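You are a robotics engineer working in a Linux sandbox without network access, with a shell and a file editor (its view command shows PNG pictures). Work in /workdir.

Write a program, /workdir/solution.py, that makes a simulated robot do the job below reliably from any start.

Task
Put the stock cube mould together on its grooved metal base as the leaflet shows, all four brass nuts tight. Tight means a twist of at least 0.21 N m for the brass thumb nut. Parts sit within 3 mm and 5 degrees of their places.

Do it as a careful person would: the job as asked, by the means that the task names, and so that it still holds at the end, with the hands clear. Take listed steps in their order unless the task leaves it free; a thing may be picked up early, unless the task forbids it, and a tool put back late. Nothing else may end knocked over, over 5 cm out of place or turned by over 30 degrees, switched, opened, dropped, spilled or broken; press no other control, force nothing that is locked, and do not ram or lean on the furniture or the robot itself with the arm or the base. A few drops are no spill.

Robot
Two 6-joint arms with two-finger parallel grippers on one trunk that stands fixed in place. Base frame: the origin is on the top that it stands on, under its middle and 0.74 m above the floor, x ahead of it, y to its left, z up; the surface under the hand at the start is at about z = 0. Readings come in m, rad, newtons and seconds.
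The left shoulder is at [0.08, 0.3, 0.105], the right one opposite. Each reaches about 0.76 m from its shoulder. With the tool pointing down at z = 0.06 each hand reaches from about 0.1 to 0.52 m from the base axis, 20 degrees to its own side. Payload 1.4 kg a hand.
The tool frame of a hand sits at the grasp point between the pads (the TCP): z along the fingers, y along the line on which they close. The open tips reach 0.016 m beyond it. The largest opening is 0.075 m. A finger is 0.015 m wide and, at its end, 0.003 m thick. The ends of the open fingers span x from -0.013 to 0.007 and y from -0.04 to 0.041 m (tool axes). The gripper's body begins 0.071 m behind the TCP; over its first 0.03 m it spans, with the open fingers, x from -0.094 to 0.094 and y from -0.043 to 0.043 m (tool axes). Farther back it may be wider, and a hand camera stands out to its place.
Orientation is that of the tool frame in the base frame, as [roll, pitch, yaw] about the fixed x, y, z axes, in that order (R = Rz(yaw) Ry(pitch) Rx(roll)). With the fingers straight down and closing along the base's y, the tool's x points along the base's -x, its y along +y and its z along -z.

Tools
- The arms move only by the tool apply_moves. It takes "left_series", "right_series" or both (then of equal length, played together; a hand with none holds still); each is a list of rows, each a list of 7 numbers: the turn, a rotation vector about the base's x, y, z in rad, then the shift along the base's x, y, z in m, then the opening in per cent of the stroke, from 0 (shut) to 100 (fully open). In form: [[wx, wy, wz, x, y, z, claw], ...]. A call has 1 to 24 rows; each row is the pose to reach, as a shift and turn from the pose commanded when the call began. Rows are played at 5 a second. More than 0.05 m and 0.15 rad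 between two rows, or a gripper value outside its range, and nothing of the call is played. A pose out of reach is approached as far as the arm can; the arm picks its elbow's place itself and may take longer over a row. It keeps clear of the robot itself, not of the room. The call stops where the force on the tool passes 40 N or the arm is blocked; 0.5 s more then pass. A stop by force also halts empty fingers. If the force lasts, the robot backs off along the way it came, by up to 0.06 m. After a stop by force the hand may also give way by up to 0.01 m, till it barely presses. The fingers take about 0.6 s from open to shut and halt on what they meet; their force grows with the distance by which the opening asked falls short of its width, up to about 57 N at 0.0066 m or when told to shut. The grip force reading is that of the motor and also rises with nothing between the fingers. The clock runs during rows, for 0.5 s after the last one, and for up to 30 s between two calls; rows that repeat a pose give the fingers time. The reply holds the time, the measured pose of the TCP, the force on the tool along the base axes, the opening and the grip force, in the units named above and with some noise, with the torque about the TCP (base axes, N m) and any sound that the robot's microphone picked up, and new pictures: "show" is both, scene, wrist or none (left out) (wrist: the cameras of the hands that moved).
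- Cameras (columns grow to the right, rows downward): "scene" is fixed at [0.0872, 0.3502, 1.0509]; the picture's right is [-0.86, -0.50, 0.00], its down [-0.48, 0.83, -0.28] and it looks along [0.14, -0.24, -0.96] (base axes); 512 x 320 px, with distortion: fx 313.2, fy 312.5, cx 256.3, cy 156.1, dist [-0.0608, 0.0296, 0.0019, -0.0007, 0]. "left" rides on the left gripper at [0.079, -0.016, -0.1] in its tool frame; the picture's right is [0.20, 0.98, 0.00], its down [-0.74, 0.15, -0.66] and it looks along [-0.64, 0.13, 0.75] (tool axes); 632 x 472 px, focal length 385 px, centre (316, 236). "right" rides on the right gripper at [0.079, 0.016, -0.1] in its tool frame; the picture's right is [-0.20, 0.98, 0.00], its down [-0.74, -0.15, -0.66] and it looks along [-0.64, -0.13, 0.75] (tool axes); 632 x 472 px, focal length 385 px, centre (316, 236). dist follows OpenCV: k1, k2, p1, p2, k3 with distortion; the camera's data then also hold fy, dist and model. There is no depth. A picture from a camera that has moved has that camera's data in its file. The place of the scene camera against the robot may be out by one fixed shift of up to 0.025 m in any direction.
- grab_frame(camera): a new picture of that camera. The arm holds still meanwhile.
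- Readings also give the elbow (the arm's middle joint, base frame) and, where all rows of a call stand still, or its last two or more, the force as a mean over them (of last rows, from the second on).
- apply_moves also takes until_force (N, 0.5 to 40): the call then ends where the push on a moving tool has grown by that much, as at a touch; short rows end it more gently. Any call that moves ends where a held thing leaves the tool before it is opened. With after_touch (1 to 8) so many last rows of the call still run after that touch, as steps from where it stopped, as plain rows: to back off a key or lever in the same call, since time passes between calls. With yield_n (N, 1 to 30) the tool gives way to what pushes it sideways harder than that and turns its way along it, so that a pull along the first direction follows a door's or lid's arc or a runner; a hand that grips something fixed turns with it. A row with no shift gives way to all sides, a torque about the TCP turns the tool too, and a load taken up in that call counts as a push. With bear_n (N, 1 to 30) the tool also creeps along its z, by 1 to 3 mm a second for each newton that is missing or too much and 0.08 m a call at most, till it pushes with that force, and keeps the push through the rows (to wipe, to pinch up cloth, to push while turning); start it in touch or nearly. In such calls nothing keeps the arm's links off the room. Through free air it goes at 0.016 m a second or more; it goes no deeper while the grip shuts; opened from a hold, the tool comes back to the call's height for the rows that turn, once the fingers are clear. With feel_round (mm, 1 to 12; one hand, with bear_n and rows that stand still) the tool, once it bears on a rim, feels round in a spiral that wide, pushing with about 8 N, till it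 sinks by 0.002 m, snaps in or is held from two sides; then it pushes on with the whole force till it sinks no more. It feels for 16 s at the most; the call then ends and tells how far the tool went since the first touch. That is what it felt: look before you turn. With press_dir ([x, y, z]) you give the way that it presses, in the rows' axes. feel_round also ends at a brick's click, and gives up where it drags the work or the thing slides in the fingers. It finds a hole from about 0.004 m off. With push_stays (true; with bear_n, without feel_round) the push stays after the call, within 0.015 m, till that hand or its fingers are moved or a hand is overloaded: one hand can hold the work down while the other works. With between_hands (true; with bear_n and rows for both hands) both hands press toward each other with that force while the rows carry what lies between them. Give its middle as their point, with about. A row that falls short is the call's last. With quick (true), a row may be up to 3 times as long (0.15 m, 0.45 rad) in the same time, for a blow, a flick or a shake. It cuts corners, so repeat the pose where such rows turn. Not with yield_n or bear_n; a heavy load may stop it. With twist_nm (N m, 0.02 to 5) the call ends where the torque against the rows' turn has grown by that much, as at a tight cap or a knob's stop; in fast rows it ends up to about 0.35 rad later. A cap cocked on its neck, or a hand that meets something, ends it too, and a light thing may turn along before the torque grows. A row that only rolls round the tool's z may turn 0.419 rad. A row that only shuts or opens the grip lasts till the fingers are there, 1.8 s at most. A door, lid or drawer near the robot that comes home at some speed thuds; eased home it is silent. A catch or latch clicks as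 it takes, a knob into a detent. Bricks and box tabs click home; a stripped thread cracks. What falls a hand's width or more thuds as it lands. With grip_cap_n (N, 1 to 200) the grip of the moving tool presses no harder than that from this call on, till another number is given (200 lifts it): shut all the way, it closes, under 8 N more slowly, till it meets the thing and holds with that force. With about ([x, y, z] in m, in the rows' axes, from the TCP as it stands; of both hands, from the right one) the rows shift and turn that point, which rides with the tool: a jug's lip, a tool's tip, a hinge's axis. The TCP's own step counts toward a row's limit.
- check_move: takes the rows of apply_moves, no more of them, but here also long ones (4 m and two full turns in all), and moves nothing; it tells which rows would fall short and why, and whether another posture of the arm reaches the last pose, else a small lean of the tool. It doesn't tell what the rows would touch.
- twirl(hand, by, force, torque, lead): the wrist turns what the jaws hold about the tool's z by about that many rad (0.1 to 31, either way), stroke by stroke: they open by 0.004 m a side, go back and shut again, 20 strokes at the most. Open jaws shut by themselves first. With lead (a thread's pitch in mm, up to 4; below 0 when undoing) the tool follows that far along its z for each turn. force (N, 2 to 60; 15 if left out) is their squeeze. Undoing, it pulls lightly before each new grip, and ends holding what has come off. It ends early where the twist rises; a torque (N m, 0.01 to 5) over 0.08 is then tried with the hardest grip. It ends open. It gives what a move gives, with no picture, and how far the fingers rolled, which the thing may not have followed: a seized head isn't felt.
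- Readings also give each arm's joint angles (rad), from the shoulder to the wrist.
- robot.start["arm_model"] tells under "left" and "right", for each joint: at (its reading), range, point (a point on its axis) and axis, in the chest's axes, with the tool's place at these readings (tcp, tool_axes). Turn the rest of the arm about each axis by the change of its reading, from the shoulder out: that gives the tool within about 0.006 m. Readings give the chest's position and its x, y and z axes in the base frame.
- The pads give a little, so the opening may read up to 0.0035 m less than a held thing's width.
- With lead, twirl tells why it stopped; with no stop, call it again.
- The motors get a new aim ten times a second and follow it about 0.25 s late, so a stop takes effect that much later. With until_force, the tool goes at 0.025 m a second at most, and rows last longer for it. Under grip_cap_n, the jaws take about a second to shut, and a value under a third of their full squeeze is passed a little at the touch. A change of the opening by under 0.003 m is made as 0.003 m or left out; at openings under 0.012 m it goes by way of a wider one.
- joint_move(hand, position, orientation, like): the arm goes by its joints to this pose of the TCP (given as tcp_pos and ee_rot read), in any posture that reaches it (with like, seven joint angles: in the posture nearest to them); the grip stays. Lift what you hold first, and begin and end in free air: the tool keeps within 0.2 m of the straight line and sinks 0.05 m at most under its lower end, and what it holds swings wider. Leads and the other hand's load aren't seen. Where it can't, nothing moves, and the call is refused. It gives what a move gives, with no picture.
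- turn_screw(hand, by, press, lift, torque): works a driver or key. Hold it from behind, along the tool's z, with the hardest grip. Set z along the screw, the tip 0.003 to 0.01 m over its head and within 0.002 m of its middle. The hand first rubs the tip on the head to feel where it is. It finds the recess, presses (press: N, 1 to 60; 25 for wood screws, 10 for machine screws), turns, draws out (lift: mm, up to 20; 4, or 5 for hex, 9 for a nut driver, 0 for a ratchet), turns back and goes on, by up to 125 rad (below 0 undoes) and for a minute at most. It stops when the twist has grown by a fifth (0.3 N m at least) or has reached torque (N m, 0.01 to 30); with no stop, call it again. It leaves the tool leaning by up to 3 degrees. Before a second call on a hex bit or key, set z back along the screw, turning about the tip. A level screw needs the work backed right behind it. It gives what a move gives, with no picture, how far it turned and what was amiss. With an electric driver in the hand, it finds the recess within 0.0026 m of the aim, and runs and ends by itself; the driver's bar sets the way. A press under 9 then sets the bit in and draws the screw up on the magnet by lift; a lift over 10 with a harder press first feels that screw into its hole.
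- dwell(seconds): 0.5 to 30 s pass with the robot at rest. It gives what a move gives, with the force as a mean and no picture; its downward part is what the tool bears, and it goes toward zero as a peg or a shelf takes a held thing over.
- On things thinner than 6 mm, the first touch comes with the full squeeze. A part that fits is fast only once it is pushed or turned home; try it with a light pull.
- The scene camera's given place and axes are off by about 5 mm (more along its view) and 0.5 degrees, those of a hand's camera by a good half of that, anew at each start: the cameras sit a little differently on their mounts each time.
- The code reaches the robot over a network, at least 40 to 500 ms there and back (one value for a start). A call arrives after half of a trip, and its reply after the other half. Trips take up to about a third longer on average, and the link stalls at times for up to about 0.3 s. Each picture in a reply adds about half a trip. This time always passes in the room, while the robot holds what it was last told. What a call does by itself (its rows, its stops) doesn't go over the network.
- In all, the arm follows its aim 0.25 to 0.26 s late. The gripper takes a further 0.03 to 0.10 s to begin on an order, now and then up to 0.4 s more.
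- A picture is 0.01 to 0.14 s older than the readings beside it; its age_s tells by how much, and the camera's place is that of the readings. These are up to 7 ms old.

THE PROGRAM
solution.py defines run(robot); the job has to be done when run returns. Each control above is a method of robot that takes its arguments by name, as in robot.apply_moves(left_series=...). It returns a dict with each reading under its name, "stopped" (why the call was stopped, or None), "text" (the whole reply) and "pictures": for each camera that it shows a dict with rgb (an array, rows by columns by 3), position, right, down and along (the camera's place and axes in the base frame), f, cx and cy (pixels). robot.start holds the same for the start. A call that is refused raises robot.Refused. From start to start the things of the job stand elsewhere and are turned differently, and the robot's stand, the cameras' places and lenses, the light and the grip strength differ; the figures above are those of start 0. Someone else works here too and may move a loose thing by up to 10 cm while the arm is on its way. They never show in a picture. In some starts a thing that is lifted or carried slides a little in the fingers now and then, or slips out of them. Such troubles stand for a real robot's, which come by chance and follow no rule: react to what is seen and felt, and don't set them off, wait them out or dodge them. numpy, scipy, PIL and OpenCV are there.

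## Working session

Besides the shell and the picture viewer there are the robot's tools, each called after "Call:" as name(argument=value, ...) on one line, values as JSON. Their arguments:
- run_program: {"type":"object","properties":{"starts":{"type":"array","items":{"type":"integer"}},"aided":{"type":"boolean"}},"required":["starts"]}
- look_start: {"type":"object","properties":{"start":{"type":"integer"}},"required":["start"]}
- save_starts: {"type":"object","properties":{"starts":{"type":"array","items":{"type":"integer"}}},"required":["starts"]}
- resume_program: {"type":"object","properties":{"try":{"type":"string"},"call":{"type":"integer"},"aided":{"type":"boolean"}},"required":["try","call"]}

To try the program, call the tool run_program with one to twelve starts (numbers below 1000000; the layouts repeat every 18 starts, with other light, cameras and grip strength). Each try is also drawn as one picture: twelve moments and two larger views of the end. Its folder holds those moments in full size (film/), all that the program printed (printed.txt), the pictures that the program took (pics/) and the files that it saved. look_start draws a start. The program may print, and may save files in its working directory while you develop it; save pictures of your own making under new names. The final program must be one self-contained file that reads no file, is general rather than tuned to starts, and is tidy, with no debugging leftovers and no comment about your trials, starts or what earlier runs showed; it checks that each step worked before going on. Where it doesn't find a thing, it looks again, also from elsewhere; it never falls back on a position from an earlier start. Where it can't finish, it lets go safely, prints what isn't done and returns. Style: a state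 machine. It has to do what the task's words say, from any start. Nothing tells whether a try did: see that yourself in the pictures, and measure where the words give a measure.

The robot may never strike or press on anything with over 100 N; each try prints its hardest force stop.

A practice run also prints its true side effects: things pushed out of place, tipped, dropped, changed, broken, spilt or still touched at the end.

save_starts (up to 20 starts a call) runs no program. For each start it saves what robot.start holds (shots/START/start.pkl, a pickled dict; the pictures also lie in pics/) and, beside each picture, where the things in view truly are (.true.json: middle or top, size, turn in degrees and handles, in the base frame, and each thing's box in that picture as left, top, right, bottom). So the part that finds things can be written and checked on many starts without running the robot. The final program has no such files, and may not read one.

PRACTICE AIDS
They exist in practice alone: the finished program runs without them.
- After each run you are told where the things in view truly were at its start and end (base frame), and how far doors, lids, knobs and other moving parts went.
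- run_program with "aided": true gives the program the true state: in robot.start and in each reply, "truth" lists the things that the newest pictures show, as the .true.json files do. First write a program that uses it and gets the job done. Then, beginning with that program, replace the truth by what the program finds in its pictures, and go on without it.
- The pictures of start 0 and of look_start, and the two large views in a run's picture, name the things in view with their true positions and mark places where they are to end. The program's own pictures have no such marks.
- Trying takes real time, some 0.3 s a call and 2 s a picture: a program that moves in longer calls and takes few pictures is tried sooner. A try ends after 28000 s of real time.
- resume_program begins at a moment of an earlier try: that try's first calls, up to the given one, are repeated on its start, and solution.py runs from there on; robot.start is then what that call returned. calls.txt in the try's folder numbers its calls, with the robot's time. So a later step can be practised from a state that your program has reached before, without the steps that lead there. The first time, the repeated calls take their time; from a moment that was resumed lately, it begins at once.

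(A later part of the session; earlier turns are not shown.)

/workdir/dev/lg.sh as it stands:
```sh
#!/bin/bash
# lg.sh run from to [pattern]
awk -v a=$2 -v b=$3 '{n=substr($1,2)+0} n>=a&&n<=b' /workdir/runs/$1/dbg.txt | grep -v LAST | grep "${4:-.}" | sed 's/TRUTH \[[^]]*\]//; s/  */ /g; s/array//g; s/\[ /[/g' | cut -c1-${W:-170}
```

```bash
cd /workdir; cat src/74_fit.py
```

```text
# ----------------------------------------------------------------------------------------------
# Putting a held part into its place
# ----------------------------------------------------------------------------------------------

# Where a held bar is along its length shows least well, so its attempts are spread out that way.
BAR_SHIFTS = (0.0, -0.0035, 0.0035, 0.0065)


class Fitting:
    def __init__(self, bench, plan):
        self.bench, self.hand, self.part, self.target = bench, plan.hand, plan.part, plan.target
        self.gate = GATES[self.part.kind] if self.target.seat else 0.016
        self.slotted = self.part.kind == "long slat" or self.part.kind == "cross slat" and not self.target.seat
        self.pitch, self.shift = 0.004 / (self.part.shape.size[0] / 2), 0.0

    def goal(self, z, x=0.0, y=0.0, yaw=0.0, pitch=0.0):
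        """The tool pose that has the part this far off its target."""
        off = flat(x + self.shift, y, 0, yaw) @ pose(turn(-EY * pitch), 0)
        return raised(where(self.target) @ off @ inverse(self.part.local), z)

    def height(self):
        return astray(self.part, self.target)[1]

    def strayed(self):
        return astray(self.part, self.target)[0] > (0.012 if self.part.kind == "bar" else 0.0045)

    def interlocked(self):
        """Whether a cross slat is so deep in the long slats that it could drag them out with it."""
        if self.part.kind != "cross slat" or not self.target.seat or self.target.parent.local is None:
            return False
        sideways, upward = astray(self.part, self.target)
        return sideways < 0.012 and upward < 0.02

    def look(self):
        self.bench.watch(self.hand, self.target.parent, may_hide=self.target.parent if self.part.kind == "lid" else None)
        if self.part.shape.echoes:
            self.bench.recount(self.hand.picture, self.hand, self.part)

    def carry(self):
        """Lifts the part and brings it over its target. The lid hides the base, so that is first seen from two sides."""
        bench, hand = self.bench, self.hand
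        bench.rise(hand)
        bench.watch(hand, None)
        if self.part.kind == "lid" and self.target.seat:
            for spin in (0.9, -0.9):
                bench.travel(hand, shifted(self.goal(0.05), turn(EZ * (spin + yaw_of(self.goal(0)))) @ (-0.07, 0, 0)))
                bench.watch(hand, self.target.parent)
        bench.travel(hand, self.goal(self.gate + 0.03))
        self.look()

    def fit(self):
        hand, drift = self.hand, 0.0
        if self.target.parent is None:
            hand.go(self.goal(self.gate))
            hand.go(self.goal(-0.002), 0.005, touch=True)
            return
        ready = (self.gate, 0.003, 0, 0, self.pitch) if self.slotted else (self.gate,)
        for attempt, shift in enumerate(BAR_SHIFTS):
            self.shift = shift * (self.part.kind == "bar")
            if not self.interlocked():
                if self.height() < self.gate / 2:
                    hand.go(raised(hand.pose(), self.gate - self.height()), 0.012)
                hand.go(self.goal(*ready))
                self.bench.aim(hand, lambda: self.goal(*ready), self.look, 3, side=0.001, height=0.0015 if self.slotted else 0.0025)
            elif attempt > 1:
                break
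            if self.slotted:
                self.slot_in(drift)
            else:
                self.ease_in(0.5 + 0.5 * attempt)
            self.look()
            if self.height() < HOME[self.part.kind] and not self.strayed():
                if self.part.kind == "lid" and apart(self.part.pose(), where(self.target)) > 0.0009:
                    self.bench.aim(hand, lambda: self.goal(0.002), self.look, 3, side=0.0006, height=0.001, lean=0.01)
                return
            drift = np.clip(drift + 0.7 * (inverse(where(self.target)) @ self.part.pose())[1, 3], -0.003, 0.003)
        raise Misfit(f"the {self.part.kind} doesn't go home")

    def slot_in(self, drift):
        """Feels a slat's near end into its slot, draws it up against the slot's end, and lets the rest down."""
        pitch = self.pitch
        path = [(0.012, 0.003, 0, pitch)] + [(0.008, 0.003, yaw, pitch) for yaw in (0, 0.012, 0.025, 0, -0.012, -0.025, -0.012, 0)]
        pushes = [(0, 0, 0)] * 2 + [(0, 0, -1)] * 7
        path += [(0.006, 0, 0, pitch), (0.005, 0, 0, 0.8 * pitch), (0.004, 0, 0, 0.4 * pitch)]
        pushes += [(-1.5, 0, -1), (-2.5, 0, -1), (-2.5, 0, -1)]
        for k, yaw in enumerate((0, 0.012, 0, -0.012, 0, 0.015, 0, -0.015, 0, 0)):
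            path.append((max(0.0, 0.003 - 0.001 * k), 0, yaw, 0))
            pushes.append((-2.0 * (k < 5), 0, -2))
        poses = [self.goal(z, x, -drift, yaw, slope) for z, x, yaw, slope in path]
        self.hand.trace(poses, pushes=np.array(pushes) @ where(self.target)[:3, :3].T, touch=True)

    def ease_in(self, sway):
        """Lets the part down in short steps that steer it back over its seat, and wriggles it where it catches."""
        hand, catches = self.hand, 0
        if self.height() > self.gate - 0.003:
            hand.go(self.goal(self.gate - 0.004))
            hand.settle(self.goal((inverse(where(self.target)) @ self.part.pose())[2, 3]), side=0.0012, height=0.002, tries=2)
        for count in range(1, 16):
            before = self.height()
            hand.trace([self.goal(max(before - drop, -0.001)) for drop in (0.0025, 0.005)], touch=True)
            if self.height() < 0.0015 or self.strayed() and not self.interlocked():
                return
            caught = self.height() > before - 0.0012
            if caught or count % 3 == 2:
                self.look()
            if caught:
                if catches == 3 or catches and self.height() < HOME[self.part.kind]:
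                    return
                catches += 1
                self.wriggle(sway + 0.5 * catches)

    def wriggle(self, sway):
        """Presses the part down lightly while it sways round its place; a slat between notches only sways lengthwise."""
        height, angles = self.height(), np.arange(20) * np.pi / 4
        across = not (self.part.kind == "cross slat" and height < 0.022)
        size = np.interp(angles, (0, 2 * np.pi, 3.5 * np.pi, angles[-1]), (0.4, 1, 1, 0))
        heights = np.interp(angles, (0, 3 * np.pi), (height, max(0.0, height - 0.004)))
        rounds = np.c_[np.cos(angles), across * np.sin(angles), across * np.sin(1.5 * angles)] * size[:, None]
        poses = [self.goal(z, *offset) for z, offset in zip(heights, rounds * (0.0015, 0.0015, 0.012))]
        self.hand.trace(poses, pushes=(rounds * (sway, sway, 0) - EZ) @ where(self.target)[:3, :3].T, touch=True)

    def release(self):
        hand, part, target = self.hand, self.part, self.target
        hand.relax()
        local = inverse(target.parent.pose()) @ part.pose() if target.seat and self.height() > HOME[part.kind] else target.local
        hand.open_to(hand.grip.opening, 2)
        hand.held = None
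        doubt = spread((0.0015, 0.0015, 0.002), (0.03, 0.02, 0.015)) if target.parent else lying(0.004, 0.04)
        part.put(target.parent, local, doubt)
        hand.go(raised(hand.pose(), 0.035), 0.012)

    def inspect(self):
        """Makes sure that the part sits in its target after it was let go."""
        bench, hand, part, target = self.bench, self.hand, self.part, self.target
        if part.kind == "lid":
            for _, view in bench.vantages(part.pose(), 0.13, hands=[hand])[:1]:
                bench.travel(hand, view)
        doubt = spread((0.003, 0.003, 0.007), (0.08, 0.05, 0.03)) if target.parent else lying(0.01, 0.1)
        seen = tilt_of(target.local) < 0.1 and bench.sight(hand, part, alone=[part], doubts=[{part: doubt}])
        if not seen or target.parent and not is_home(part, target):
            raise Lost(part)
        if target.parent:
            lodge(part, target.parent, target.local)
```

```bash
cd /workdir; W=230 dev/lg.sh 038_start454 284 345
```

```text
[284] obs l OK b913:0.87 c86:0.97 1.5s F [-1.4 2. -1.3] op 16.1
[284] INSPECT cross slat#19 [-0.1 0.4 -0.2 0.6 -0.7 1.1] inbase [44.2 0.6 34. ] yaw -5.0 tilt 0 [0.02, 0.048]
[284] STATE progress 717s
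[284] STATE choose 717s
[284] STATE consider 717s
[284] PLAN (1.43, 'left', 'cross slat#18', 'tilt', 0.5, ([2.8, 0. , 19. ]), 'seat', '', '', ([-15., 0., 20.])) 0.6s
[284] STATE pick 718s
[285] travel left [-2. -1.6 -0.4 -0.4 -1.3 -7.5]
[286] obs l OK c423:0.91 c89:0.94 0.4s F [1.6 -0.8 0.4] op 16.1
[286] recount 423:0.91 358:0.76 462:0.65 -> 0.91
[287] go [0.1 -0.7 -3.8 -0.1 4.1 1.6] F [0.1 0. 0.9]
[288] obs l OK c511:0.92 c101:0.97 0.6s F [0.2 0.4 0. ] op 16.1
[289] settle 1 [0.1 0.4 2.4 -1.4 -5.9 3.3]
[290] obs l OK c528:0.91 c105:0.93 0.4s F [-1.1 0.7 0. ] op 16.1
[291] go [-0.4 0.3 0.7 1.3 3.9 3.2] F [-0.2 0.8 0.9]
[292] obs l OK c552:0.90 c109:0.86 0.4s F [0.8 0.3 0.9] op 16.1
[293] open 0 -> 0.0038 50.8 F [-0.5 0.4 0.5] T [20. 40. 10.]
[293] STATE carry 731s
[294] go [2.4 -0.1 1.8 -0. -4.8 -1.3] F [0.2 0.6 -2.8]
[295] obs l OK c85:0.77 | c85:0.77 0.9s F [-0.2 0.1 -1.4] op 3.8
[295] rel [22. 338.2 25. -1. -1.3 156.6] inbase [-322.8 19.4 59. ] yaw 3.0 tilt 0 [0.044, 0.073]
[296] travel left [2.1 1.3 -0.1 0.3 -0. 1.7]
[297] obs l OK b912:0.87 c85:0.84 0.5s F [2.2 -2.3 1.1] op 3.8
[297] rel [-1.5 -2.2 63.6 1.2 1.3 -4.3] inbase [16.3 -2.3 98. ] yaw -6.0 tilt 1 [0.084, 0.113]
[297] STATE fit 743s
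[298] go [-1.8 -0.9 1.1 -0.9 1.9 -6.2] F [3.1 -4.3 0.6]
[299] obs l OK b970:0.87 c85:0.89 0.7s F [2.6 -3.6 0.4] op 3.8
[299] rel [1.8 0.7 32.7 0.6 0.3 5.1] inbase [14. 0.5 67. ] yaw -5.0 tilt 0 [0.053, 0.082]
[302] settle 3 [0.4 0. -1.5 2.2 5.5 3.6]
[303] obs l OK b972:0.87 c85:0.90 0.5s F [1.5 -2.1 0.5] op 3.8
[303] rel [-0.4 -0.5 35.3 -1.5 -5.2 -4.5] inbase [15.2 -1.4 70. ] yaw -6.0 tilt 0 [0.056, 0.084]
[304] go [-1.3 0.4 0.2 8.5 0.6 -1.4] F [-4. 4.7 -2.9]
[305] settle 1 [1.2 -1.1 1.7 1.7 -5.7 -2.9]
[306] step [0.5 0.2 -3.8 -0.3 2. -2.5] F [-0.3 -1.1 0. ] T [10. 90. -40.] inbase [14.1 -0.5 63. ] yaw -5.0 tilt 0 [0.048, 0.077] 
[307] obs l OK b967:0.86 c85:0.91 1.0s F [-0.2 0.9 0.2] op 3.8
[307] rel [0. -0. 27.7 0.4 -1.6 1.2] inbase [14.1 -0.5 63. ] yaw -5.0 tilt 0 [0.048, 0.077]
[308] trace [-1.3 -1.5 -3.2 -5. 6.4 -7.7] F [2.2 -4.7 0.5] T [60. -30. 40.] inbase [13.1 -0.6 61. ] yaw -5.0 tilt 0 [0.047, 0.075] 
[309] step [-1.1 -1. -4.5 -2. 5.7 -7.4] F [3.2 -3.9 0.9] T [70. 80. 20.] inbase [14.1 -0.5 61. ] yaw -5.0 tilt 0 [0.047, 0.075] 
[310] obs l OK b963:0.85 c85:0.89 0.7s F [1.9 -3.1 0.2] op 3.8
[310] rel [0.5 0.5 26.3 0.2 -2.1 4.2] inbase [14.1 -0.5 61. ] yaw -5.0 tilt 0 [0.047, 0.075]
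[311] trace [-2.5 0. -2.6 -0.5 9.3 -7.4] F [0.7 -0.1 -0.9] T [20. 30. 30.] inbase [13.8 2.5 60. ] yaw -5.0 tilt 0 [0.046, 0.075] 
[312] step [-1.7 0.2 -4.6 3.8 7. -6.1] F [2.3 -3.1 0.6] T [40. 50. 40.] inbase [14.9 1.6 60. ] yaw -5.0 tilt 0 [0.046, 0.074] 
[313] obs l OK b963:0.86 c85:0.90 0.6s F [2.7 -3. -0.3] op 3.8
[313] rel [2.4 0.1 25.3 -5.4 -6.8 5.5] inbase [14.9 1.6 60. ] yaw -5.0 tilt 0 [0.046, 0.074]
[314] trace [-2.3 -1.7 -2.1 -2.7 8.3 -8.7] F [2.6 -3.4 0.8] T [0. 40. 10.] inbase [13. 0.4 58. ] yaw -5.0 tilt 0 [0.044, 0.073] 
[315] step [-0.6 -0.1 -2.4 -0.3 5.8 -4.4] F [2.6 -2.9 0.5] T [30. 10. 50.] inbase [15.1 -0.4 56. ] yaw -5.0 tilt 0 [0.042, 0.071] 
[316] step [1.3 0.2 -1.8 -4.2 3.3 -0.7] F [2. -3.6 0.8] T [40. 10. 20.] inbase [15.3 -2.4 53. ] yaw -5.0 tilt 1 [0.039, 0.068] 
[317] obs l OK b969:0.85 c78:0.86 0.5s F [2.7 -3.8 -0.1] op 3.8
[317] rel [-1.4 -0.2 18.5 4.2 -0.7 -1.2] inbase [15.3 -2.4 53. ] yaw -5.0 tilt 1 [0.039, 0.068]
[318] step [0.8 0.1 -3.5 -3.5 2.5 -0.3] F [2.2 -2.1 0.2] T [80. 0. -10.] inbase [15.3 -2.4 52. ] yaw -5.0 tilt 1 [0.038, 0.067] 
[319] step [0.8 0.2 -4.3 -2.5 3.4 -0.5] F [3. -6.3 0.8] T [60. 30. -20.] inbase [15.3 -2.4 51. ] yaw -5.0 tilt 1 [0.037, 0.066] 
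[320] obs l OK b957:0.84 c73:0.86 0.4s F [1.4 -2. 0.6] op 3.8
[320] rel [-0.9 -0.3 16.4 3.1 -1.9 -2.1] inbase [15.3 -2.4 51. ] yaw -5.0 tilt 1 [0.037, 0.066]
[321] obs l OK b958:0.85 c75:0.85 0.1s F [1.4 -2.2 0.4] op 3.8
[321] rel [-0.9 -0.3 16.4 2.8 -1.9 -2.5] inbase [15.3 -2.4 51. ] yaw -5.0 tilt 1 [0.037, 0.066]
[322] step [0.9 0.2 -4.8 -2.9 2.5 1.8] F [0.9 -1.9 0.3] T [60. 30. 10.] inbase [15.3 -2.4 51. ] yaw -5.0 tilt 1 [0.037, 0.066] 
[323] obs l OK b955:0.84 c73:0.87 0.4s F [0.2 -1.3 -1. ] op 3.8
[323] rel [-0.9 -0.4 16.4 2.4 -2.2 -2.8] inbase [15.3 -2.4 51. ] yaw -5.0 tilt 1 [0.037, 0.066]
[324] trace [1. -0.6 -1. -2.6 -4.1 -0.9] F [1.4 -0.2 -0.9] T [0. -40. 60.] inbase [15.2 -1.4 49. ] yaw -5.0 tilt 1 [0.034, 0.063] 
[325] step [0.3 0.1 -3.9 2.1 -0.1 -1.8] F [-0.4 -0.1 0.5] T [-20. -20. 0.] inbase [15.2 -1.4 48. ] yaw -5.0 tilt 1 [0.033, 0.063] 
[326] obs l OK b947:0.85 c69:0.88 0.6s F [1. -1.5 1.4] op 3.8
[326] rel [-0.2 -0.2 13.2 -3.7 -1.4 2.4] inbase [15.2 -1.4 48. ] yaw -5.0 tilt 1 [0.033, 0.063]
[327] trace [-0.7 -0.4 -2.1 0.6 -0.3 -4. ] F [2.9 -3.2 0.1] T [30. -10. 10.] inbase [14. 0.5 46. ] yaw -5.0 tilt 1 [0.031, 0.06] 
[328] step [0.5 0.1 -4.6 3.2 2.1 -1.7] F [3. -4.7 1. ] T [60. 40. 50.] inbase [15.2 -1.4 45. ] yaw -5.0 tilt 1 [0.031, 0.06] 
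[329] obs l OK b946:0.74 c63:0.86 | b932:0.74 c63:0.89 0.9s F [2. -2.6 0.2] op 3.8
[329] rel [1.4 -0.1 10.5 -0.9 -0.7 0.9] inbase [15.2 -1.4 45. ] yaw -5.0 tilt 1 [0.031, 0.06]
[330] trace [-1. -1. -0.5 -5.9 0.7 -1.4] F [4.6 -5.5 -0.7] T [70. -20. -10.] inbase [14.1 -0.5 42. ] yaw -5.0 tilt 1 [0.027, 0.056] 
[331] step [-1.3 -0.1 -4.9 0.7 5.7 -1.7] F [-0.1 0.2 -0.1] T [100. -30. -30.] inbase [14.1 -0.5 42. ] yaw -5.0 tilt 0 [0.028, 0.056] 
[332] obs l OK b926:0.73 c57:0.81 | b927:0.73 c59:0.83 0.9s F [0.9 -0.8 -1.1] op 3.8
[332] POOR base#0:113:0.59
[332] rel [2.1 0.1 7.2 0.4 -5.8 0.6] inbase [14.1 -0.5 42. ] yaw -5.0 tilt 0 [0.028, 0.056]
[333] obs l OK b924:0.73 c57:0.82 | b925:0.73 c56:0.84 0.8s F [-0.3 -1.5 -0.3] op 3.8
[333] POOR base#0:114:0.60
[333] rel [2. 0. 7.1 0.5 -5.9 0.9] inbase [14.1 -0.5 42. ] yaw -5.0 tilt 0 [0.028, 0.056]
[333] SETBACK the cross slat doesn't go home
[333] STATE recover 866s
[333] STATE release 866s
[335] open 0.016 -> 0.0161 0.1 F [0.3 -0.8 -0.8] T [40. 20. 20.]
[336] go [0.6 1.1 -6.5 9.4 5.1 0.5] F [-1.9 4. -1.7]
[336] STATE inspect 871s
[337] obs l OK b1013:0.86 c80:0.74 | b1011:0.86 c80:0.74 0.7s F [-2. 3. -1.5] op 16.1
[337] SETBACK the cross slat isn't where it was
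[337] STATE recover 873s
[337] FORGET cross slat#18 [380.6 -92.9 28.6]
[338] go [0.1 0.5 0.1 -1.2 0.7 -0.8] F [-3.2 4.7 -2.3]
[338] STATE choose 875s
[338] STATE search 875s
[340] travel left [0.6 1.3 2.6 -201. 32.3 -6.8]
[343] travel right [-0.9 -0.7 -3.4 -13.2 -0.3 -3.9]
[345] travel right [-0.3 0.5 0.8 9. -4.2 7.9]
```

```bash
cd /workdir; cat src/00_head.py | sed -n 1,128p; sed -n 1,254p src/10_shapes.py | grep -n -i -A28 "def cross_slat\|def long_slat" | head -120
```

```text
"""Puts the stock cube mould together: long slats, cross slats, lid, clamp bars, thumb nuts.

The arms are soft and their readings are off, so every part is steered by the hand cameras. Edge
models of the parts are fitted to the pictures, and one Kalman filter keeps the poses of all parts
together with the errors of the arms and the cameras. The job itself is the state machine in Job.
"""
import collections
import contextlib
import functools
import itertools

import cv2
import numpy as np
from scipy.spatial.transform import Rotation

SIDES = ("left", "right")
EX, EY, EZ = np.eye(3)


class Setback(Exception):
    """A step did not work out."""


class OutOfReach(Setback):
    """An arm can't get to a pose."""


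class Misfit(Setback):
    """A held part doesn't go into its place."""


class Lost(Setback):
    """A part isn't where it was thought to be."""

    def __init__(self, part):
        super().__init__(f"the {part.kind} isn't where it was")
        self.part = part


# ----------------------------------------------------------------------------------------------
# Poses (4 x 4 matrices) and twists (shift first, then turn)
# ----------------------------------------------------------------------------------------------

def skew(v):
    return np.array([[0, -v[2], v[1]], [v[2], 0, -v[0]], [-v[1], v[0], 0]])


def turn(w):
    angle = np.sqrt(w[0] ** 2 + w[1] ** 2 + w[2] ** 2)
    if angle < 1e-12:
        return np.eye(3)
    k = skew(w) / angle
    return np.eye(3) + np.sin(angle) * k + (1 - np.cos(angle)) * k @ k


def turn_of(R):
    v = 0.5 * np.array([R[2, 1] - R[1, 2], R[0, 2] - R[2, 0], R[1, 0] - R[0, 1]])
    sine, cosine = np.linalg.norm(v), (np.trace(R) - 1) / 2
    if cosine < -0.9:
        return Rotation.from_matrix(R).as_rotvec()
    return v if sine < 1e-9 else v * np.arctan2(sine, cosine) / sine


def pose(R, p):
    T = np.eye(4)
    T[:3, :3], T[:3, 3] = R, p
    return T


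def inverse(T):
    return pose(T[:3, :3].T, -T[:3, :3].T @ T[:3, 3])


def flat(x=0.0, y=0.0, z=0.0, yaw=0.0):
    return pose(turn(EZ * yaw), (x, y, z))


def step(twist):
    return pose(turn(twist[3:]), twist[:3])


def twist_of(T):
    return np.r_[T[:3, 3], turn_of(T[:3, :3])]


def adjoint(T):
    A = np.zeros((6, 6))
    A[:3, :3] = A[3:, 3:] = T[:3, :3]
    A[:3, 3:] = skew(T[:3, 3]) @ T[:3, :3]
    return A


def apply(T, points):
    return np.asarray(points) @ T[:3, :3].T + T[:3, 3]


def shifted(T, shift):
    return pose(T[:3, :3], T[:3, 3] + shift)


def raised(T, height):
    return shifted(T, EZ * height)


def yaw_of(T):
    return np.arctan2(-T[0, 1], T[1, 1])


def wrap(angle, period=2 * np.pi):
    return (angle + period / 2) % period - period / 2


def tool_down(point, yaw=0.0, tilt=0.0):
    """Fingers down with the camera looking along yaw; tilt leans the wrist back toward the camera."""
    return pose(turn(EZ * yaw) @ turn(-EY * tilt) @ np.diag([-1.0, 1.0, -1.0]), point)


def tilt_of(T):
    return np.arccos(np.clip(T[2, 2], -1, 1))


def apart(A, B):
    return np.linalg.norm(A[:2, 3] - B[:2, 3])


def orthonormal(R):
    u, _, vt = np.linalg.svd(R)
    return u @ vt
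```

```bash
cd /workdir; sed -n 1,254p src/10_shapes.py | sed -n 95,254p
```

```text
            if np.hypot(dx, dy) > 1.2 * radius:
                z = np.arange(low + 0.002, high - 0.001, self.spacing)
                for sign in (-1, 1):
                    angle = np.arctan2(dy, dx) + sign * np.arccos(radius / np.hypot(dx, dy))
                    row = np.tile(np.r_[x + radius * np.cos(angle), y + radius * np.sin(angle), 0, EZ, EZ, EZ, 1], (len(z), 1))
                    row[:, 2] = z
                    rows.append(row)
        return np.vstack(rows)

    def hides(self, points, eye):
        """Which points (in the part's frame) it hides from the eye."""
        if not len(self.solids) or not len(points):
            return np.zeros(len(points), bool)
        ray = eye - points
        ray = np.where(np.abs(ray) < 1e-9, 1e-9, ray)[:, None]
        one = (self.solids[None, :, 0] + 0.0003 - points[:, None]) / ray
        two = (self.solids[None, :, 1] - 0.0003 - points[:, None]) / ray
        enter, leave = np.minimum(one, two).max(2), np.maximum(one, two).min(2)
        return ((leave > np.maximum(enter, 0.004)) & (enter < 1)).any(1)

    def outline(self):
        """Points on the edges of the box round the part."""
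        length, width, height = self.size
        return np.array([(x, y, z) for x in np.linspace(-length / 2, length / 2, int(length / 0.025) + 2)
                         for y in np.linspace(-width / 2, width / 2, int(width / 0.025) + 2) for z in (0, height)])

    def gap(self, points):
        """How far points (in the part's frame) are from its boxes."""
        out = np.maximum(self.solids[None, :, 0] - points[:, None], points[:, None] - self.solids[None, :, 1])
        return (np.linalg.norm(np.maximum(out, 0), axis=2) + np.minimum(out.max(2), 0)).min(1)


def base_shape():
    shape = Shape((0.22, 0.19, BASE_TOP))
    shape.box((-0.11, -0.095, 0), (0.11, 0.095, BASE_TOP), foot=0.15)
    for k in range(4):
        shape.slot(0.0905, (k - 1.5) * PITCH, 0.003, BASE_TOP, 0.7)
    for x, y in STUDS:
        shape.post(x, y, 0.004, BASE_TOP + 0.006, STUD_TOP)
        shape.ring(x, y, STUD_TOP, 0.004, 10)
    return shape


def slat_shape(half_length, height, notches, upward, colour):
    """A slat with notches that open upward or downward."""
    shape = Shape((2 * half_length, 2 * SLAT, height), colour, 0.003)
    mouth, back = (height, 0.0) if upward else (0.0, height)
    out = EZ if upward else -EZ
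    root, chamfer = mouth - 0.0145 * out[2], 0.0013
    centres = (np.arange(notches) - (notches - 1) / 2) * PITCH
    marks = np.r_[-half_length, np.c_[centres - 0.003, centres + 0.003].ravel(), half_length]
    shape.solid((-half_length, -SLAT, min(root, back)), (half_length, SLAT, max(root, back)))
    for a, b in zip(marks[::2], marks[1::2]):
        inner = root - 0.001 * out[2]
        shape.solid((a, -SLAT, min(inner, mouth)), (b, SLAT, max(inner, mouth)))
        cut = [chamfer * (abs(x) < half_length) for x in (a, b)]
        for side in (-1, 1):
            shape.edge((a + cut[0], side * SLAT, mouth), (b - cut[1], side * SLAT, mouth), out, side * EY)
        for x, sign, c in ((a, -1, cut[0]), (b, 1, cut[1])):
            shape.edge((x - sign * c, -SLAT, mouth), (x - sign * c, SLAT, mouth), out, out if c else sign * EX)
            for side in (-1, 1):
                y = side * SLAT
                shape.edge((x, y, root if c else back), (x, y, mouth - c * out[2]), sign * EX, side * EY)
    for side in (-1, 1):
        y = side * SLAT
        shape.edge((-half_length, y, back), (half_length, y, back), -out, side * EY)
        shape.edge((side * half_length, -SLAT, back), (side * half_length, SLAT, back), -out, side * EX, 2.0)
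        for x in centres:
            shape.edge((x - 0.003, y, root), (x + 0.003, y, root), out, side * EY)
    return shape


def rack_shape(half_length, half_width, slots, pitch, slot_length):
    shape = Shape((2 * half_length, 2 * half_width, RACK_TOP), WOOD)
    shape.box((-half_length, -half_width, 0), (half_length, half_width, RACK_TOP), foot=0.15)
    shape.slots, shape.echoes = (np.arange(slots) - (slots - 1) / 2) * pitch, [-pitch * EY, pitch * EY]
    for y in shape.slots:
        shape.slot(slot_length / 2 + 0.001, y, 0.0033, RACK_TOP, 0.3)
    return shape


def lid_shape():
    shape = Shape((0.191, 0.131, LID_TOP), GREEN)
    shape.box((-0.0949, -0.0649, 0.0003), (0.0949, 0.0649, LID_TOP - 0.0001))
    shape.box((-0.023, -0.007, LID_TOP), (0.023, 0.007, 0.035), weight=0.7)
    return shape


def bar_shape():
    shape = Shape((0.19, 0.024, 0.012), WOOD, 0.003)
    shape.box((-0.0949, -0.0119, 0), (0.0949, 0.0119, 0.0118))
    shape.solids[0, 1, 2] = under_chamfer = 0.0108
    shape.edges[np.abs(shape.edges[:, 0]) > 0.0945, 12] *= 1.5
    shape.echoes = [0.006 * k * EX for k in range(-10, 11) if k]
    for x in (-STUD_Y, STUD_Y):
        shape.ring(x, 0, 0.012, 0.0062, 14, rim=False, weight=0.5)
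        shape.ring(x, 0, under_chamfer, 0.005, 14, rim=False, funnel=np.pi / 4)
    return shape


def nut_shape():
    shape = Shape((2 * NUT_RADIUS, 2 * NUT_RADIUS, NUT_HEIGHT), BRASS, 0.002)
    shape.post(0, 0, NUT_RADIUS, NUT_COLLAR, NUT_HEIGHT)
    shape.solid((-0.007, -0.007, 0), (0.007, 0.007, NUT_COLLAR + 0.001))
    shape.ring(0, 0, NUT_HEIGHT, NUT_RADIUS, 48)
    shape.ring(0, 0, NUT_COLLAR, NUT_RADIUS, 48, face=-EZ, weight=0.5)
    shape.ring(0, 0, NUT_HEIGHT, 0.0043, 18, rim=False)
    shape.ring(0, 0, 0, 0.0043, 18, rim=False, face=-EZ)
    shape.ring(0, 0, 0, 0.008, 28, rim=False, face=-EZ, weight=0.5)
    return shape


# A finger's corners in tool axes, with y counted outward from its pad.
FINGER = dict(tip=(0.0056, 0.0001, 0.016), tip_out=(0.0059, 0.0027, 0.0159), knee=(0.0059, 0.0077, -0.0113),
              root_out=(0.0062, 0.0216, -0.045), root=(0.0057, 0.0026, -0.045), heel=(-0.0074, -0.0001, 0.0145),
              back=(-0.0459, 0.0019, -0.03))


def finger_point(corner, side, opening):
    return np.array([corner[0], side * (opening / 2 + corner[1]), corner[2]])


def fingers_shape(opening):
    shape = Shape(colour=DARK, spacing=0.002)
    for side in (-1, 1):
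        at = {name: finger_point(corner, side, opening) for name, corner in FINGER.items()}
        for a, b, face, weight in (("tip", "tip_out", EX, 3), ("tip_out", "knee", EX, 1), ("knee", "root_out", EX, 0.3),
                                   ("tip", "root", side * EY, 0.5), ("tip", "heel", -side * EY, 1),
                                   ("heel", "back", -side * EY, 0.5)):
            shape.edge(at[a], at[b], face, weight=weight)
    return shape


def finger_hulls(opening):
    """Convex pieces that cover both fingers as the hand's camera sees them."""
    point = [FINGER[name] for name in ("tip", "tip_out", "heel", "knee")]
    knee = [FINGER["knee"], (0.006, 0.001, -0.0113), (-0.031, 0.001, -0.0113), (-0.031, 0.0077, -0.0113)]
    root = [(0.007, 0.002, -0.062), (0.007, 0.03, -0.058), (-0.075, 0.002, -0.062), (-0.075, 0.03, -0.062)]
    return [np.array([finger_point(corner, side, opening) for corner in piece])
            for side in (-1, 1) for piece in (point + knee, knee + root)]


def gripper_points(opening, camera):
    """Points on the outside of the fingers, the gripper's body and the camera, in tool axes."""
    points = []
    for z in np.r_[0.016:-0.02:-0.006, -0.03:-0.072:-0.01]:
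        back = np.interp(-z, (-0.0145, 0.03, 0.071), (-0.0074, -0.046, -0.09))
        thick = np.interp(-z, (-0.016, 0.0113, 0.045), (0.003, 0.0077, 0.0216))
        for x in np.linspace(back, 0.006, int((0.006 - back) / 0.012) + 2):
            points += [(x, side * min(opening / 2 + y, 0.046), z) for side in (-1, 1) for y in (0, thick)]
    points += itertools.product(np.linspace(-0.094, 0.04, 8), np.linspace(-0.043, 0.043, 5), (-0.071,))
    points += itertools.product((-0.094, 0.04), (-0.043, 0, 0.043), (-0.1, -0.16))
    points += itertools.product((0.055, 0.08, 0.105), camera[1] + np.array([-0.023, 0, 0.023]), (-0.083, -0.105, -0.13))
    return np.array(points)


SHAPES = {"base": base_shape(), "long rack": rack_shape(0.1003, 0.0602, 4, 0.030, 0.18),
          "cross rack": rack_shape(0.0705, 0.096, 6, 0.032, 0.12), "long slat": slat_shape(0.09, 0.036, 6, True, GREY),
          "cross slat": slat_shape(0.06, 0.028, 4, False, ORANGE), "lid": lid_shape(), "bar": bar_shape(),
          "nut": nut_shape()}
```

```bash
cd /workdir; cat src/40_arm.py | sed -n 120,405p
```

```text
    def restore(self, errors):
        self.errors = errors.copy()

    def loosen(self, deviation):
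        self.belief.covariance[self.play_states, self.play_states] += np.diag(deviation ** 2)

    def levers(self, q):
        """For joints 1 to 4, about how hard the arm's weight turns them."""
        T, points, axes = self.chain.forward(q)
        weight = (points[4] + T[:3, 3]) / 2
        return np.cross(weight - points[1:5], axes[1:5])[:, 2] - (0.3, 0.2, 0, 0)

    def bent(self, q):
        return q + self.errors[:6] + np.r_[0, self.errors[12:16] * self.levers(q), 0]

    def stand(self):
        foot = pose(np.eye(3), self.chain.foot)
        return foot @ step(self.errors[6:12]) @ inverse(foot)

    def pose_at(self, q):
        return self.stand() @ self.chain.tool(self.bent(q)) @ step(self.errors[16:])

    def pose(self):
        return self.pose_at(self.q)

    def sensitivity(self):
        _, points, axes = self.chain.forward(self.bent(self.q))
        joints = adjoint(self.stand()) @ np.c_[np.cross(points, axes), axes].T
        twists = np.zeros((6, STATES))
        twists[:, self.states] = np.c_[joints, adjoint(pose(np.eye(3), self.chain.foot)),
                                       joints[:, 1:5] * self.levers(self.q), adjoint(self.pose())]
        return twists

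    def solve(self, T):
        """The joint readings at which the tool truly is at T, and the room that the joints have there."""
        bent = self.chain.solve(inverse(self.stand()) @ T @ inverse(step(self.errors[16:])))
        q = 2 * bent - self.bent(bent - self.errors[:6]) - self.errors[:6]
        return q, self.chain.room(q)

    def fade(self, kept):
        """Keeps only a share of what is known about the play at the tool."""
        play, covariance = self.play_states, self.belief.covariance
        self.errors[16:] *= kept
        covariance[play, :] *= kept
        covariance[:, play] *= kept
        covariance[play, play] += np.diag((1 - kept ** 2) * PLAY ** 2)

    def keep_offset(self):
        """Takes what is too large for passing play as a lasting error, for work that keeps coming back to one posture."""
        play = self.errors[16:19]
        excess = play * (1 - 0.002 / max(np.linalg.norm(play), 0.002))
        self.errors[6:9] += self.pose()[:3, :3] @ excess
        self.errors[16:19] -= excess

    def recall(self, q):
        """Thinks of the arm as standing at other readings, to study a picture that was taken there."""
        if q is not self.q:
            self.q = q
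            self.fade(0.0)

    def read(self, reply):
        """Takes in the readings of a reply. The play at the tool changes as the arm moves."""
        side = self.side
        reading = pose(Rotation.from_euler("xyz", reply[side + "_ee_rot"]).as_matrix(), reply[side + "_tcp_pos"])
        self.motors = (self.chain.solve(reading) + np.array(reply[side + "_joint angles"])[JOINTS]) / 2
        if self.q is None:
            self.q = self.motors
        else:
            self.q = np.clip(self.q, self.motors - BACKLASH, self.motors + BACKLASH)
            moved = twist_of(inverse(self.reading) @ reading)
            self.fade(np.exp(-np.linalg.norm(moved[:3]) / 0.04 - np.linalg.norm(moved[3:]) / 0.3 - 0.15))
        self.reading, self.opening = reading, reply[side + "_opening"]
        self.force, self.torque = np.array(reply[side + "_force"]), np.array(reply[side + "_ft_torque"])

    def play(self, changes, claws=None, touch=False, speed=1.0, **options):
        """Plays changes of the joint commands, in as many rows as they need."""
        start, command = self.q, self.command
        limits = self.chain.range + (0.012, -0.012)
        changes = [np.clip(command + change, *limits.T) - command for change in changes]
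        rows = [(command, self.chain.tool(command), self.claw)]
        for change, claw in zip(changes, claws or [self.claw] * len(changes)):
            before = rows[-1]
            for count in itertools.count(1):
                postures = np.linspace(before[0], command + change, count + 1)[1:]
                poses = [before[1], *map(self.chain.tool, postures)]
                gaps = np.array([twist_of(inverse(A) @ B) for A, B in zip(poses, poses[1:])])
                if max(np.linalg.norm(gaps[:, :3], axis=1).max() / 0.047, np.linalg.norm(gaps[:, 3:], axis=1).max() / 0.14,
                       np.abs(postures[0] - before[0]).max() / 0.2) < speed:
                    break
            rows += [(q, T, claw) for q, T in zip(postures, poses[1:])]
        if np.abs(rows[-1][0] - rows[-2][0]).max() > 0.06:
            rows.append(rows[-1])
        if speed > 1:
            options["quick"] = True
        while len(rows) > 1:
            series = [row_between(rows[0][1], T, claw) for _, T, claw in rows[1:25]]
            reply = self.robot.apply_moves(**{self.side + "_series": series}, **options)
            self.read(reply)
            rows = rows[len(series):]
            self.command, _, self.claw = rows[0]
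            short = next((why for what, why in reply.items() if "out of reach" in what), None)
            if reply["stopped"] or short:
                ends = np.where(self.motors < self.chain.range.mean(1), *self.chain.range.T)
                self.command = np.where(np.abs(ends - self.motors) < 0.03, ends, self.motors) if short else self.motors
                self.slack = self.command - self.motors
                raise (Setback if reply["stopped"] else OutOfReach)(f"{self.side} arm: {reply['stopped'] or short}")
        self.note_slack(start, changes, touch)
        if not touch and np.abs(self.command - self.q - self.slack).max() > 0.035 and np.linalg.norm(self.force) > 12:
            self.slack = self.command - self.q
            self.relax()
            raise Setback(f"the {self.side} arm has met something")

    def note_slack(self, start, changes, touch):
        """Keeps track of how far each command now leads its joint, and learns the dead bands."""
        steps = np.diff([np.zeros(6), *changes], axis=0)
        last = np.zeros(6)
        for one in steps:
            last = np.where(one * last >= 0, last + one, np.where(np.abs(one) > 0.002, one, last))
        way, band, steady = np.sign(last), self.dead_band(self.q), np.abs(changes[-1] - last) < 0.002
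        driven = ((np.abs(last) > 2.3 * band) | steady & ((self.q - start) * way > 0.003)) & (not touch)
        self.q = np.where(driven, self.motors - way * BACKLASH, self.q)
        grown = changes[-1] - (self.q - start)
        if np.abs(changes[-1]).max() < 0.4 and (np.abs(self.slack) < 1.5 * band).all():
            turned = driven & steady & (self.slack * way < -0.85 * band)
            self.friction += 0.15 * turned * (np.clip(self.friction * np.abs(grown) / band / 2, 0.4, 2.2) - self.friction)
        self.slack = self.slack + grown
        if not touch:
            self.slack = np.where(driven, way * band, np.clip(self.slack, -1.4 * band, 1.4 * band))

    def dead_band(self, q):
        """How far each command has to lead before its joint moves; the shoulder sticks more at long reach."""
        return DEAD_BAND * self.friction * (1, 1 + 1.8 * self.levers(q)[0], 1, 1, 1, 1)

    def follow(self, path, claws=None, pushes=None, **options):
        """Goes through these joint readings; each command leads by what the joint's friction swallows.

        With pushes (a force at the tool for each row, base axes) it also leads by what the springs give.
        """
        changes, before, band = [], self.q, self.dead_band(path[-1])
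        slack = np.clip(self.slack, -band, band)
        for k, q in enumerate(path):
            way = q - before
            slack = np.where(np.abs(way) > 0.0015, np.sign(way) * band, slack)
            spring = 0.0 if pushes is None else pushes[k] @ self.chain.slopes(q)[:3] / STIFFNESS
            changes.append(q - self.q + slack + spring - self.slack)
            before = np.where(np.abs(way) > 0.0015, q, before)
        self.play(changes, claws, **options)

    def relax(self):
        """Takes back whatever push the arm has built up."""
        self.follow([self.q], touch=True)

    def trace(self, poses, **options):
        self.follow([self.posture(T) for T in poses], **options)

    def posture(self, T):
        """The joint readings for a pose; the tool leans outward or inward about its point if only that reaches it."""
        out = (T[:3, 3] - self.chain.foot) * (1, 1, 0)
        axis = np.cross(out, EZ) / np.linalg.norm(out)
        for lean in sorted(np.arange(45, -30 if np.linalg.norm(out) < 0.25 else -1, -1) * 0.02, key=abs):
            q, _ = self.solve(pose(turn(axis * lean) @ T[:3, :3], T[:3, 3]))
            roll = np.clip(q[5], *(self.chain.range[5] + (0.035, -0.035)))
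            if abs(roll - q[5]) < 0.15 and self.chain.room(np.r_[q[:5], roll]) > 0.03:
                return np.r_[q[:5], roll]
        raise OutOfReach(f"the {self.side} arm can't reach {T[:3, 3].round(3)}")

    def leeway(self, q):
        """About how far the gripper, its camera and the forearm are from where the robot would halt them, to spare itself."""
        T, joints, _ = self.chain.forward(q)
        mirror = np.array([1, self.outward, 1])
        balls = np.r_[apply(T, mirror * [(-0.033, 0, -0.069), (0.085, -0.02, -0.117)]), np.linspace(*joints[2:4], 7)] * mirror
        rods = np.r_[RODS, [[*joints[1] * mirror, *joints[2] * mirror, 0.035]]]
        along, off = rods[:, 3:6] - rods[:, :3], balls[:, None] - rods[:, :3]
        share = np.clip((off * along).sum(2) / (along ** 2).sum(1), 0, 1)
        gaps = np.linalg.norm(off - share[..., None] * along, axis=2) - rods[:, 6]
        return min(gaps[0].min() - 0.071, gaps[1].min() - 0.025, gaps[2:, 0].min() - 0.042)

    def exits(self, T, height):
        """Poses at a height over T from which to swing away. Near the robot they also lie to the side, the roomiest first."""
        if min(self.leeway(self.solve(raised(T, z))[0]) for z in (height / 2, height)) > AMPLE:
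            return [raised(T, height)]
        options = []
        for distance, angle in [(0, 0), *itertools.product((0.03, 0.06, 0.1), np.linspace(-1.6, 1.6, 5))]:
            shift = turn(EZ * angle) @ (distance, 0, height)
            with contextlib.suppress(OutOfReach):
                leeways = np.array([self.leeway(self.posture(shifted(T, share * shift))) for share in (1, 0.6, 0.3)])
                options.append((np.exp(-leeways / 0.02).sum() + 10 * distance, shifted(T, shift)))
        return [over for _, over in sorted(options, key=lambda option: option[0])[:3]]

    def barred(self, path, since=0):
        """Whether the robot says that it would halt the arm on a way through some joint readings, from one of them on."""
        if min(map(self.leeway, path)) > AMPLE:
            return False
        commands = path + np.sign(np.diff([self.q, *path], axis=0)) * self.dead_band(path[-1])
        here, stride = self.chain.tool(self.command), 1 + (len(path) - 1) // 24
        series = [row_between(here, self.chain.tool(q), self.claw) for q in commands[::-stride][::-1]]
        text = self.robot.check_move(**{self.side + "_series": series})["text"]
        return any(f"row {row + 1}: the arm would meet the robot's body" in text for row in range(since, len(series)))

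    def can_work_at(self, T):
        """Whether the robot would let the hand come down to a pose, from straight ahead, and move a little there."""
        stops = [raised(T, 0.06), raised(T, 0.03), *(shifted(T, 0.003 * (side - EZ)) for side in (EX, EY, -EX, -EY))]
        for over in self.exits(stops[0], 0.04):
            last = [self.posture(stop) for stop in (over, *stops)]
            ahead = np.r_[0, last[0][1:]]
            if not self.barred([*np.linspace(self.q, ahead, 7)[1:], *np.linspace(ahead, last[0], 7)[1:], *last[1:]], 6):
                return True
        return False

    def line(self, goal, pace=0.03):
        """Poses along the straight way from here to a goal."""
        here = self.pose()
        shift, spin = goal[:3, 3] - here[:3, 3], turn_of(goal[:3, :3] @ here[:3, :3].T)
        count = int(max(np.linalg.norm(shift) / pace, np.linalg.norm(spin) / 0.13)) + 1
        return [pose(turn(spin * k / count) @ here[:3, :3], here[:3, 3] + shift * k / count) for k in range(1, count + 1)]

    def go(self, goal, pace=0.025, **options):
        self.trace(self.line(goal, pace), **options)

    def points(self, opening=None):
        return gripper_points(self.claw * STROKE / 100 if opening is None else opening, self.camera.local[:3, 3])

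    def loaded_points(self):
        if self.held is None:
            return self.points()
        return np.r_[self.points(self.opening), apply(self.held.local, self.held.shape.outline())]

    def miss(self, goal):
        """Shift and turn (base axes) that are still missing to a pose."""
        here = self.pose()
        return np.r_[goal[:3, 3] - here[:3, 3], turn_of(goal[:3, :3] @ here[:3, :3].T)]

    def settle(self, goal, side=0.001, height=0.0015, lean=0.015, yaw=0.008, tries=3):
        """Corrects the pose until it is within these bounds of the goal; gives the number of moves made."""
        goal, bounds = self.pose_at(self.posture(goal)), np.array([side, side, height, lean, lean, yaw])
        for done in range(tries):
            miss = self.miss(goal)
            if (np.abs(miss) < bounds).all():
                return done
            slopes = self.chain.slopes(self.q) / bounds[:, None]
            options, leads = [], self.slack / self.dead_band(self.q)
            for moving in itertools.product((False, True), repeat=6):
                change = np.zeros(6)
                if any(moving):
                    change[list(moving)] = np.linalg.lstsq(slopes[:, list(moving)], miss / bounds, rcond=None)[0]
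                reverses = np.abs(np.sign(change) - leads) * moving
                cost = np.sum((miss / bounds - slopes @ change) ** 2) + 0.15 * sum(moving) + 0.1 * reverses.sum()
                options.append((cost, change))
            change = min(options, key=lambda option: option[0])[1]
            if not change.any():
                return done
            self.follow([np.clip(self.q + change, *self.chain.range.T)])
        return tries

    def stance(self, heading, radius=0.14, spin=0.0):
        """A pose high over the table, at a heading counted from straight ahead toward the arm's own side."""
        heading *= self.outward
        return tool_down(self.chain.foot + (radius * np.cos(heading), radius * np.sin(heading), 0.15), heading + spin)

    def parked(self):
        return raised(self.stance(PARKED, 0.22), 0.06)

    def heading_to(self, T):
        return np.arctan2(T[1, 3] - self.chain.foot[1], T[0, 3] - self.chain.foot[0])

    def open_to(self, width, rows=1, **options):
        claw = float(np.clip(100 * width / STROKE, 0, 100))
        self.play([np.zeros(6)] * rows, [claw] * rows, touch=True, **options)

    def look(self):
        """A new picture of the hand's camera, with the gripper taken out of it."""
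        reply = self.robot.apply_moves(**{self.side + "_series": [[0.0] * 6 + [self.claw]]}, show="wrist")
        before = self.q
        self.read(reply)
        self.slack = self.slack - (self.q - before)
        picture = self.picture = Picture(reply["pictures"][self.side])
        picture.free[int(0.82 * picture.height):] = 0
        for hull in finger_hulls(self.opening):
            picture.block(apply(inverse(self.camera.local), hull), 5)
        return picture

    def calibrate(self, data):
        """Finds the camera's place on the hand from the fingers in its picture."""
        picture = Picture(data)
        self.fingers.shape = fingers_shape(self.opening)
        self.belief.observe(picture, self.camera, [self.fingers], [[self.fingers]])
```

```bash
cd /workdir; W=200 dev/lg.sh 038_start454 337 530 "STATE\|SETBACK\|PLAN\|rel\|FORGET\|hunt\|HUNT\|INSPECT\|FOUND" | head -120
```

```text
[337] SETBACK the cross slat isn't where it was
[337] STATE recover 873s
[337] FORGET cross slat#18 [380.6 -92.9 28.6]
[338] STATE choose 875s
[338] STATE search 875s
[348] HUNT cross slat#18 [380.6 -92.9] 17s False
[357] HUNT cross slat#18 [413.7 207.3] 14s False
[366] HUNT cross slat#18 [455.5 -43. ] 34s False
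[378] HUNT cross slat#18 [412.2 164.1] 31s False
[384] HUNT cross slat#18 [386.5 -182.7] 20s False
[390] HUNT cross slat#18 [300. -53.1] 42s ('mid [439.5 163.7 30.2] x [-95.6 -26.8 12.4] z [29.3 -82. 49.2]', None, False, ' inbase [-229.1 37.3 21. ] yaw 4.0 tilt 0 [0.007, 0.035]')
[390] STATE choose 1174s
[390] STATE consider 1174s
[390] PLAN (3.27, 'left', 'cross slat#17', 'tilt', 0.3, ([-29.6, 0. , 19. ]), 'seat', '', '', ([-15., 0., 20.])) 2.4s
[390] STATE pick 1177s
[399] STATE carry 1206s
[401] rel [29.7 306.7 27.6 2.2 0.9 160.9] inbase [-290.5 27.8 61. ] yaw 4.0 tilt 0 [0.047, 0.075]
[403] rel [-1.5 -4.1 65.4 -37. -28.8 2.9] inbase [18.4 -3.1 100. ] yaw -5.0 tilt 3 [0.084, 0.116]
[403] STATE fit 1218s
[405] rel [1.8 -0. 33.1 0.4 0.4 2.1] inbase [14.9 1.6 67. ] yaw -5.0 tilt 0 [0.053, 0.082]
[408] rel [0.5 0.5 33.2 3.9 2.7 0.6] inbase [14.1 -0.5 67. ] yaw -5.0 tilt 0 [0.053, 0.082]
[412] rel [-1.2 0.1 27.8 -2. 0.8 -1.3] inbase [14.2 -1.5 62. ] yaw -6.0 tilt 0 [0.048, 0.076]
[415] rel [1.6 -4.1 24.8 -18.9 -9.9 -0.9] inbase [18. 0.9 59. ] yaw -6.0 tilt 1 [0.044, 0.074]
[420] rel [1.2 -4.5 15.6 -21.8 -9.9 -1. ] inbase [18. 0.9 50. ] yaw -6.0 tilt 1 [0.035, 0.065]
[422] rel [1.3 -4.4 14.8 -23.2 -10.7 -1.4] inbase [18. 0.9 49. ] yaw -6.0 tilt 2 [0.035, 0.064]
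[425] rel [1.8 -4.4 13.6 -17.5 -13.6 -0.5] inbase [18.9 2. 48. ] yaw -6.0 tilt 1 [0.033, 0.064]
[426] rel [1.4 -4.5 13.6 -17.8 -14.8 -0.1] inbase [18.9 2. 48. ] yaw -6.0 tilt 1 [0.033, 0.064]
[428] rel [1.3 -4.5 13.4 -20. -13.9 0.3] inbase [18.9 2. 48. ] yaw -6.0 tilt 1 [0.033, 0.063]
[431] rel [1.6 -4.5 13.5 -19.6 -11.8 -1.8] inbase [18.9 2. 48. ] yaw -6.0 tilt 1 [0.033, 0.063]
[434] rel [1.9 -4.4 13.4 -19.8 -9.1 -1.3] inbase [19. 1. 48.] yaw -6.0 tilt 1 [0.033, 0.063]
[437] rel [1.5 -4.5 14.5 -24.5 -17.3 -0.1] inbase [18.9 2. 49. ] yaw -6.0 tilt 2 [0.034, 0.065]
[438] rel [1.3 -4.5 14.5 -24.6 -17.9 0.3] inbase [18.9 2. 49. ] yaw -6.0 tilt 2 [0.034, 0.065]
[438] SETBACK the cross slat doesn't go home
[438] STATE recover 1393s
[438] STATE release 1393s
[441] STATE inspect 1399s
[442] SETBACK the cross slat isn't where it was
[442] STATE recover 1402s
[442] FORGET cross slat#17 [380.1 -95.6 33.5]
[443] STATE choose 1403s
[443] STATE search 1403s
[453] HUNT cross slat#17 [380.1 -95.6] 50s False
[462] HUNT cross slat#17 [439.4 142.5] 15s False
[471] HUNT cross slat#17 [323.1 -26. ] 38s False
[480] HUNT cross slat#17 [418.4 139.1] 15s False
[489] HUNT cross slat#17 [468.9 -81. ] 35s ('mid [379.1 -94.8 47.1] x [99.5 -9.8 0.1] z [-0.2 -0.7 100. ]', None, False, ' inbase [19.1 -0. 48. ] yaw -6.0 tilt 1 [0.034, 0.062]')
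[489] STATE choose 1683s
[489] STATE consider 1683s
[489] PLAN (0.97, 'right', 'cross slat#17', 'tilt', 0.1, ([-1.9, 0. , 19. ]), 'seat', '', '', ([-15., 0., 20.])) 0.3s
[489] STATE pick 1684s
[498] STATE carry 1717s
[498] STATE fit 1717s
[500] rel [0.7 -4.6 12.8 -3.3 -2.2 -1.2] inbase [18.1 -0.1 48. ] yaw -6.0 tilt 1 [0.034, 0.062]
[503] rel [0.6 -4.8 12.9 -14.8 1.9 0.3] inbase [18.1 -0.1 48. ] yaw -6.0 tilt 1 [0.034, 0.062]
[506] rel [0.6 -4.8 12.9 -15.6 1.5 -0.3] inbase [18.2 -1.1 48. ] yaw -6.0 tilt 1 [0.034, 0.062]
[509] rel [0.9 -4.8 12.9 -14.2 -3. -0.2] inbase [18.1 -0.1 48. ] yaw -6.0 tilt 1 [0.034, 0.062]
[510] rel [0.9 -4.8 12.9 -13.8 -3.5 -0.2] inbase [18.1 -0.1 48. ] yaw -6.0 tilt 1 [0.034, 0.062]
[512] rel [1. -4.8 12.8 -13.3 -3.4 0.2] inbase [18.1 -0.1 48. ] yaw -6.0 tilt 1 [0.034, 0.062]
[515] rel [0.8 -4.8 12.9 -16.9 0.1 0.5] inbase [18.2 -1.1 48. ] yaw -6.0 tilt 1 [0.034, 0.062]
[518] rel [0.7 -4.7 12.9 -13.8 -0.3 -0.1] inbase [18.2 -1.1 48. ] yaw -6.0 tilt 1 [0.034, 0.062]
[521] rel [0.6 -4.8 12.9 -15. -1.7 0.8] inbase [18.2 -1.1 48. ] yaw -6.0 tilt 1 [0.034, 0.062]
[522] rel [0.7 -4.8 12.8 -14.9 -2.2 0.8] inbase [18.2 -1.1 48. ] yaw -6.0 tilt 1 [0.034, 0.062]
[522] SETBACK the cross slat doesn't go home
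[522] STATE recover 1876s
[522] STATE release 1876s
[525] STATE inspect 1882s
[526] SETBACK the cross slat isn't where it was
[526] STATE recover 1884s
[526] FORGET cross slat#17 [379.8 -95.2 33.2]
[527] STATE choose 1886s
[527] STATE search 1886s
```

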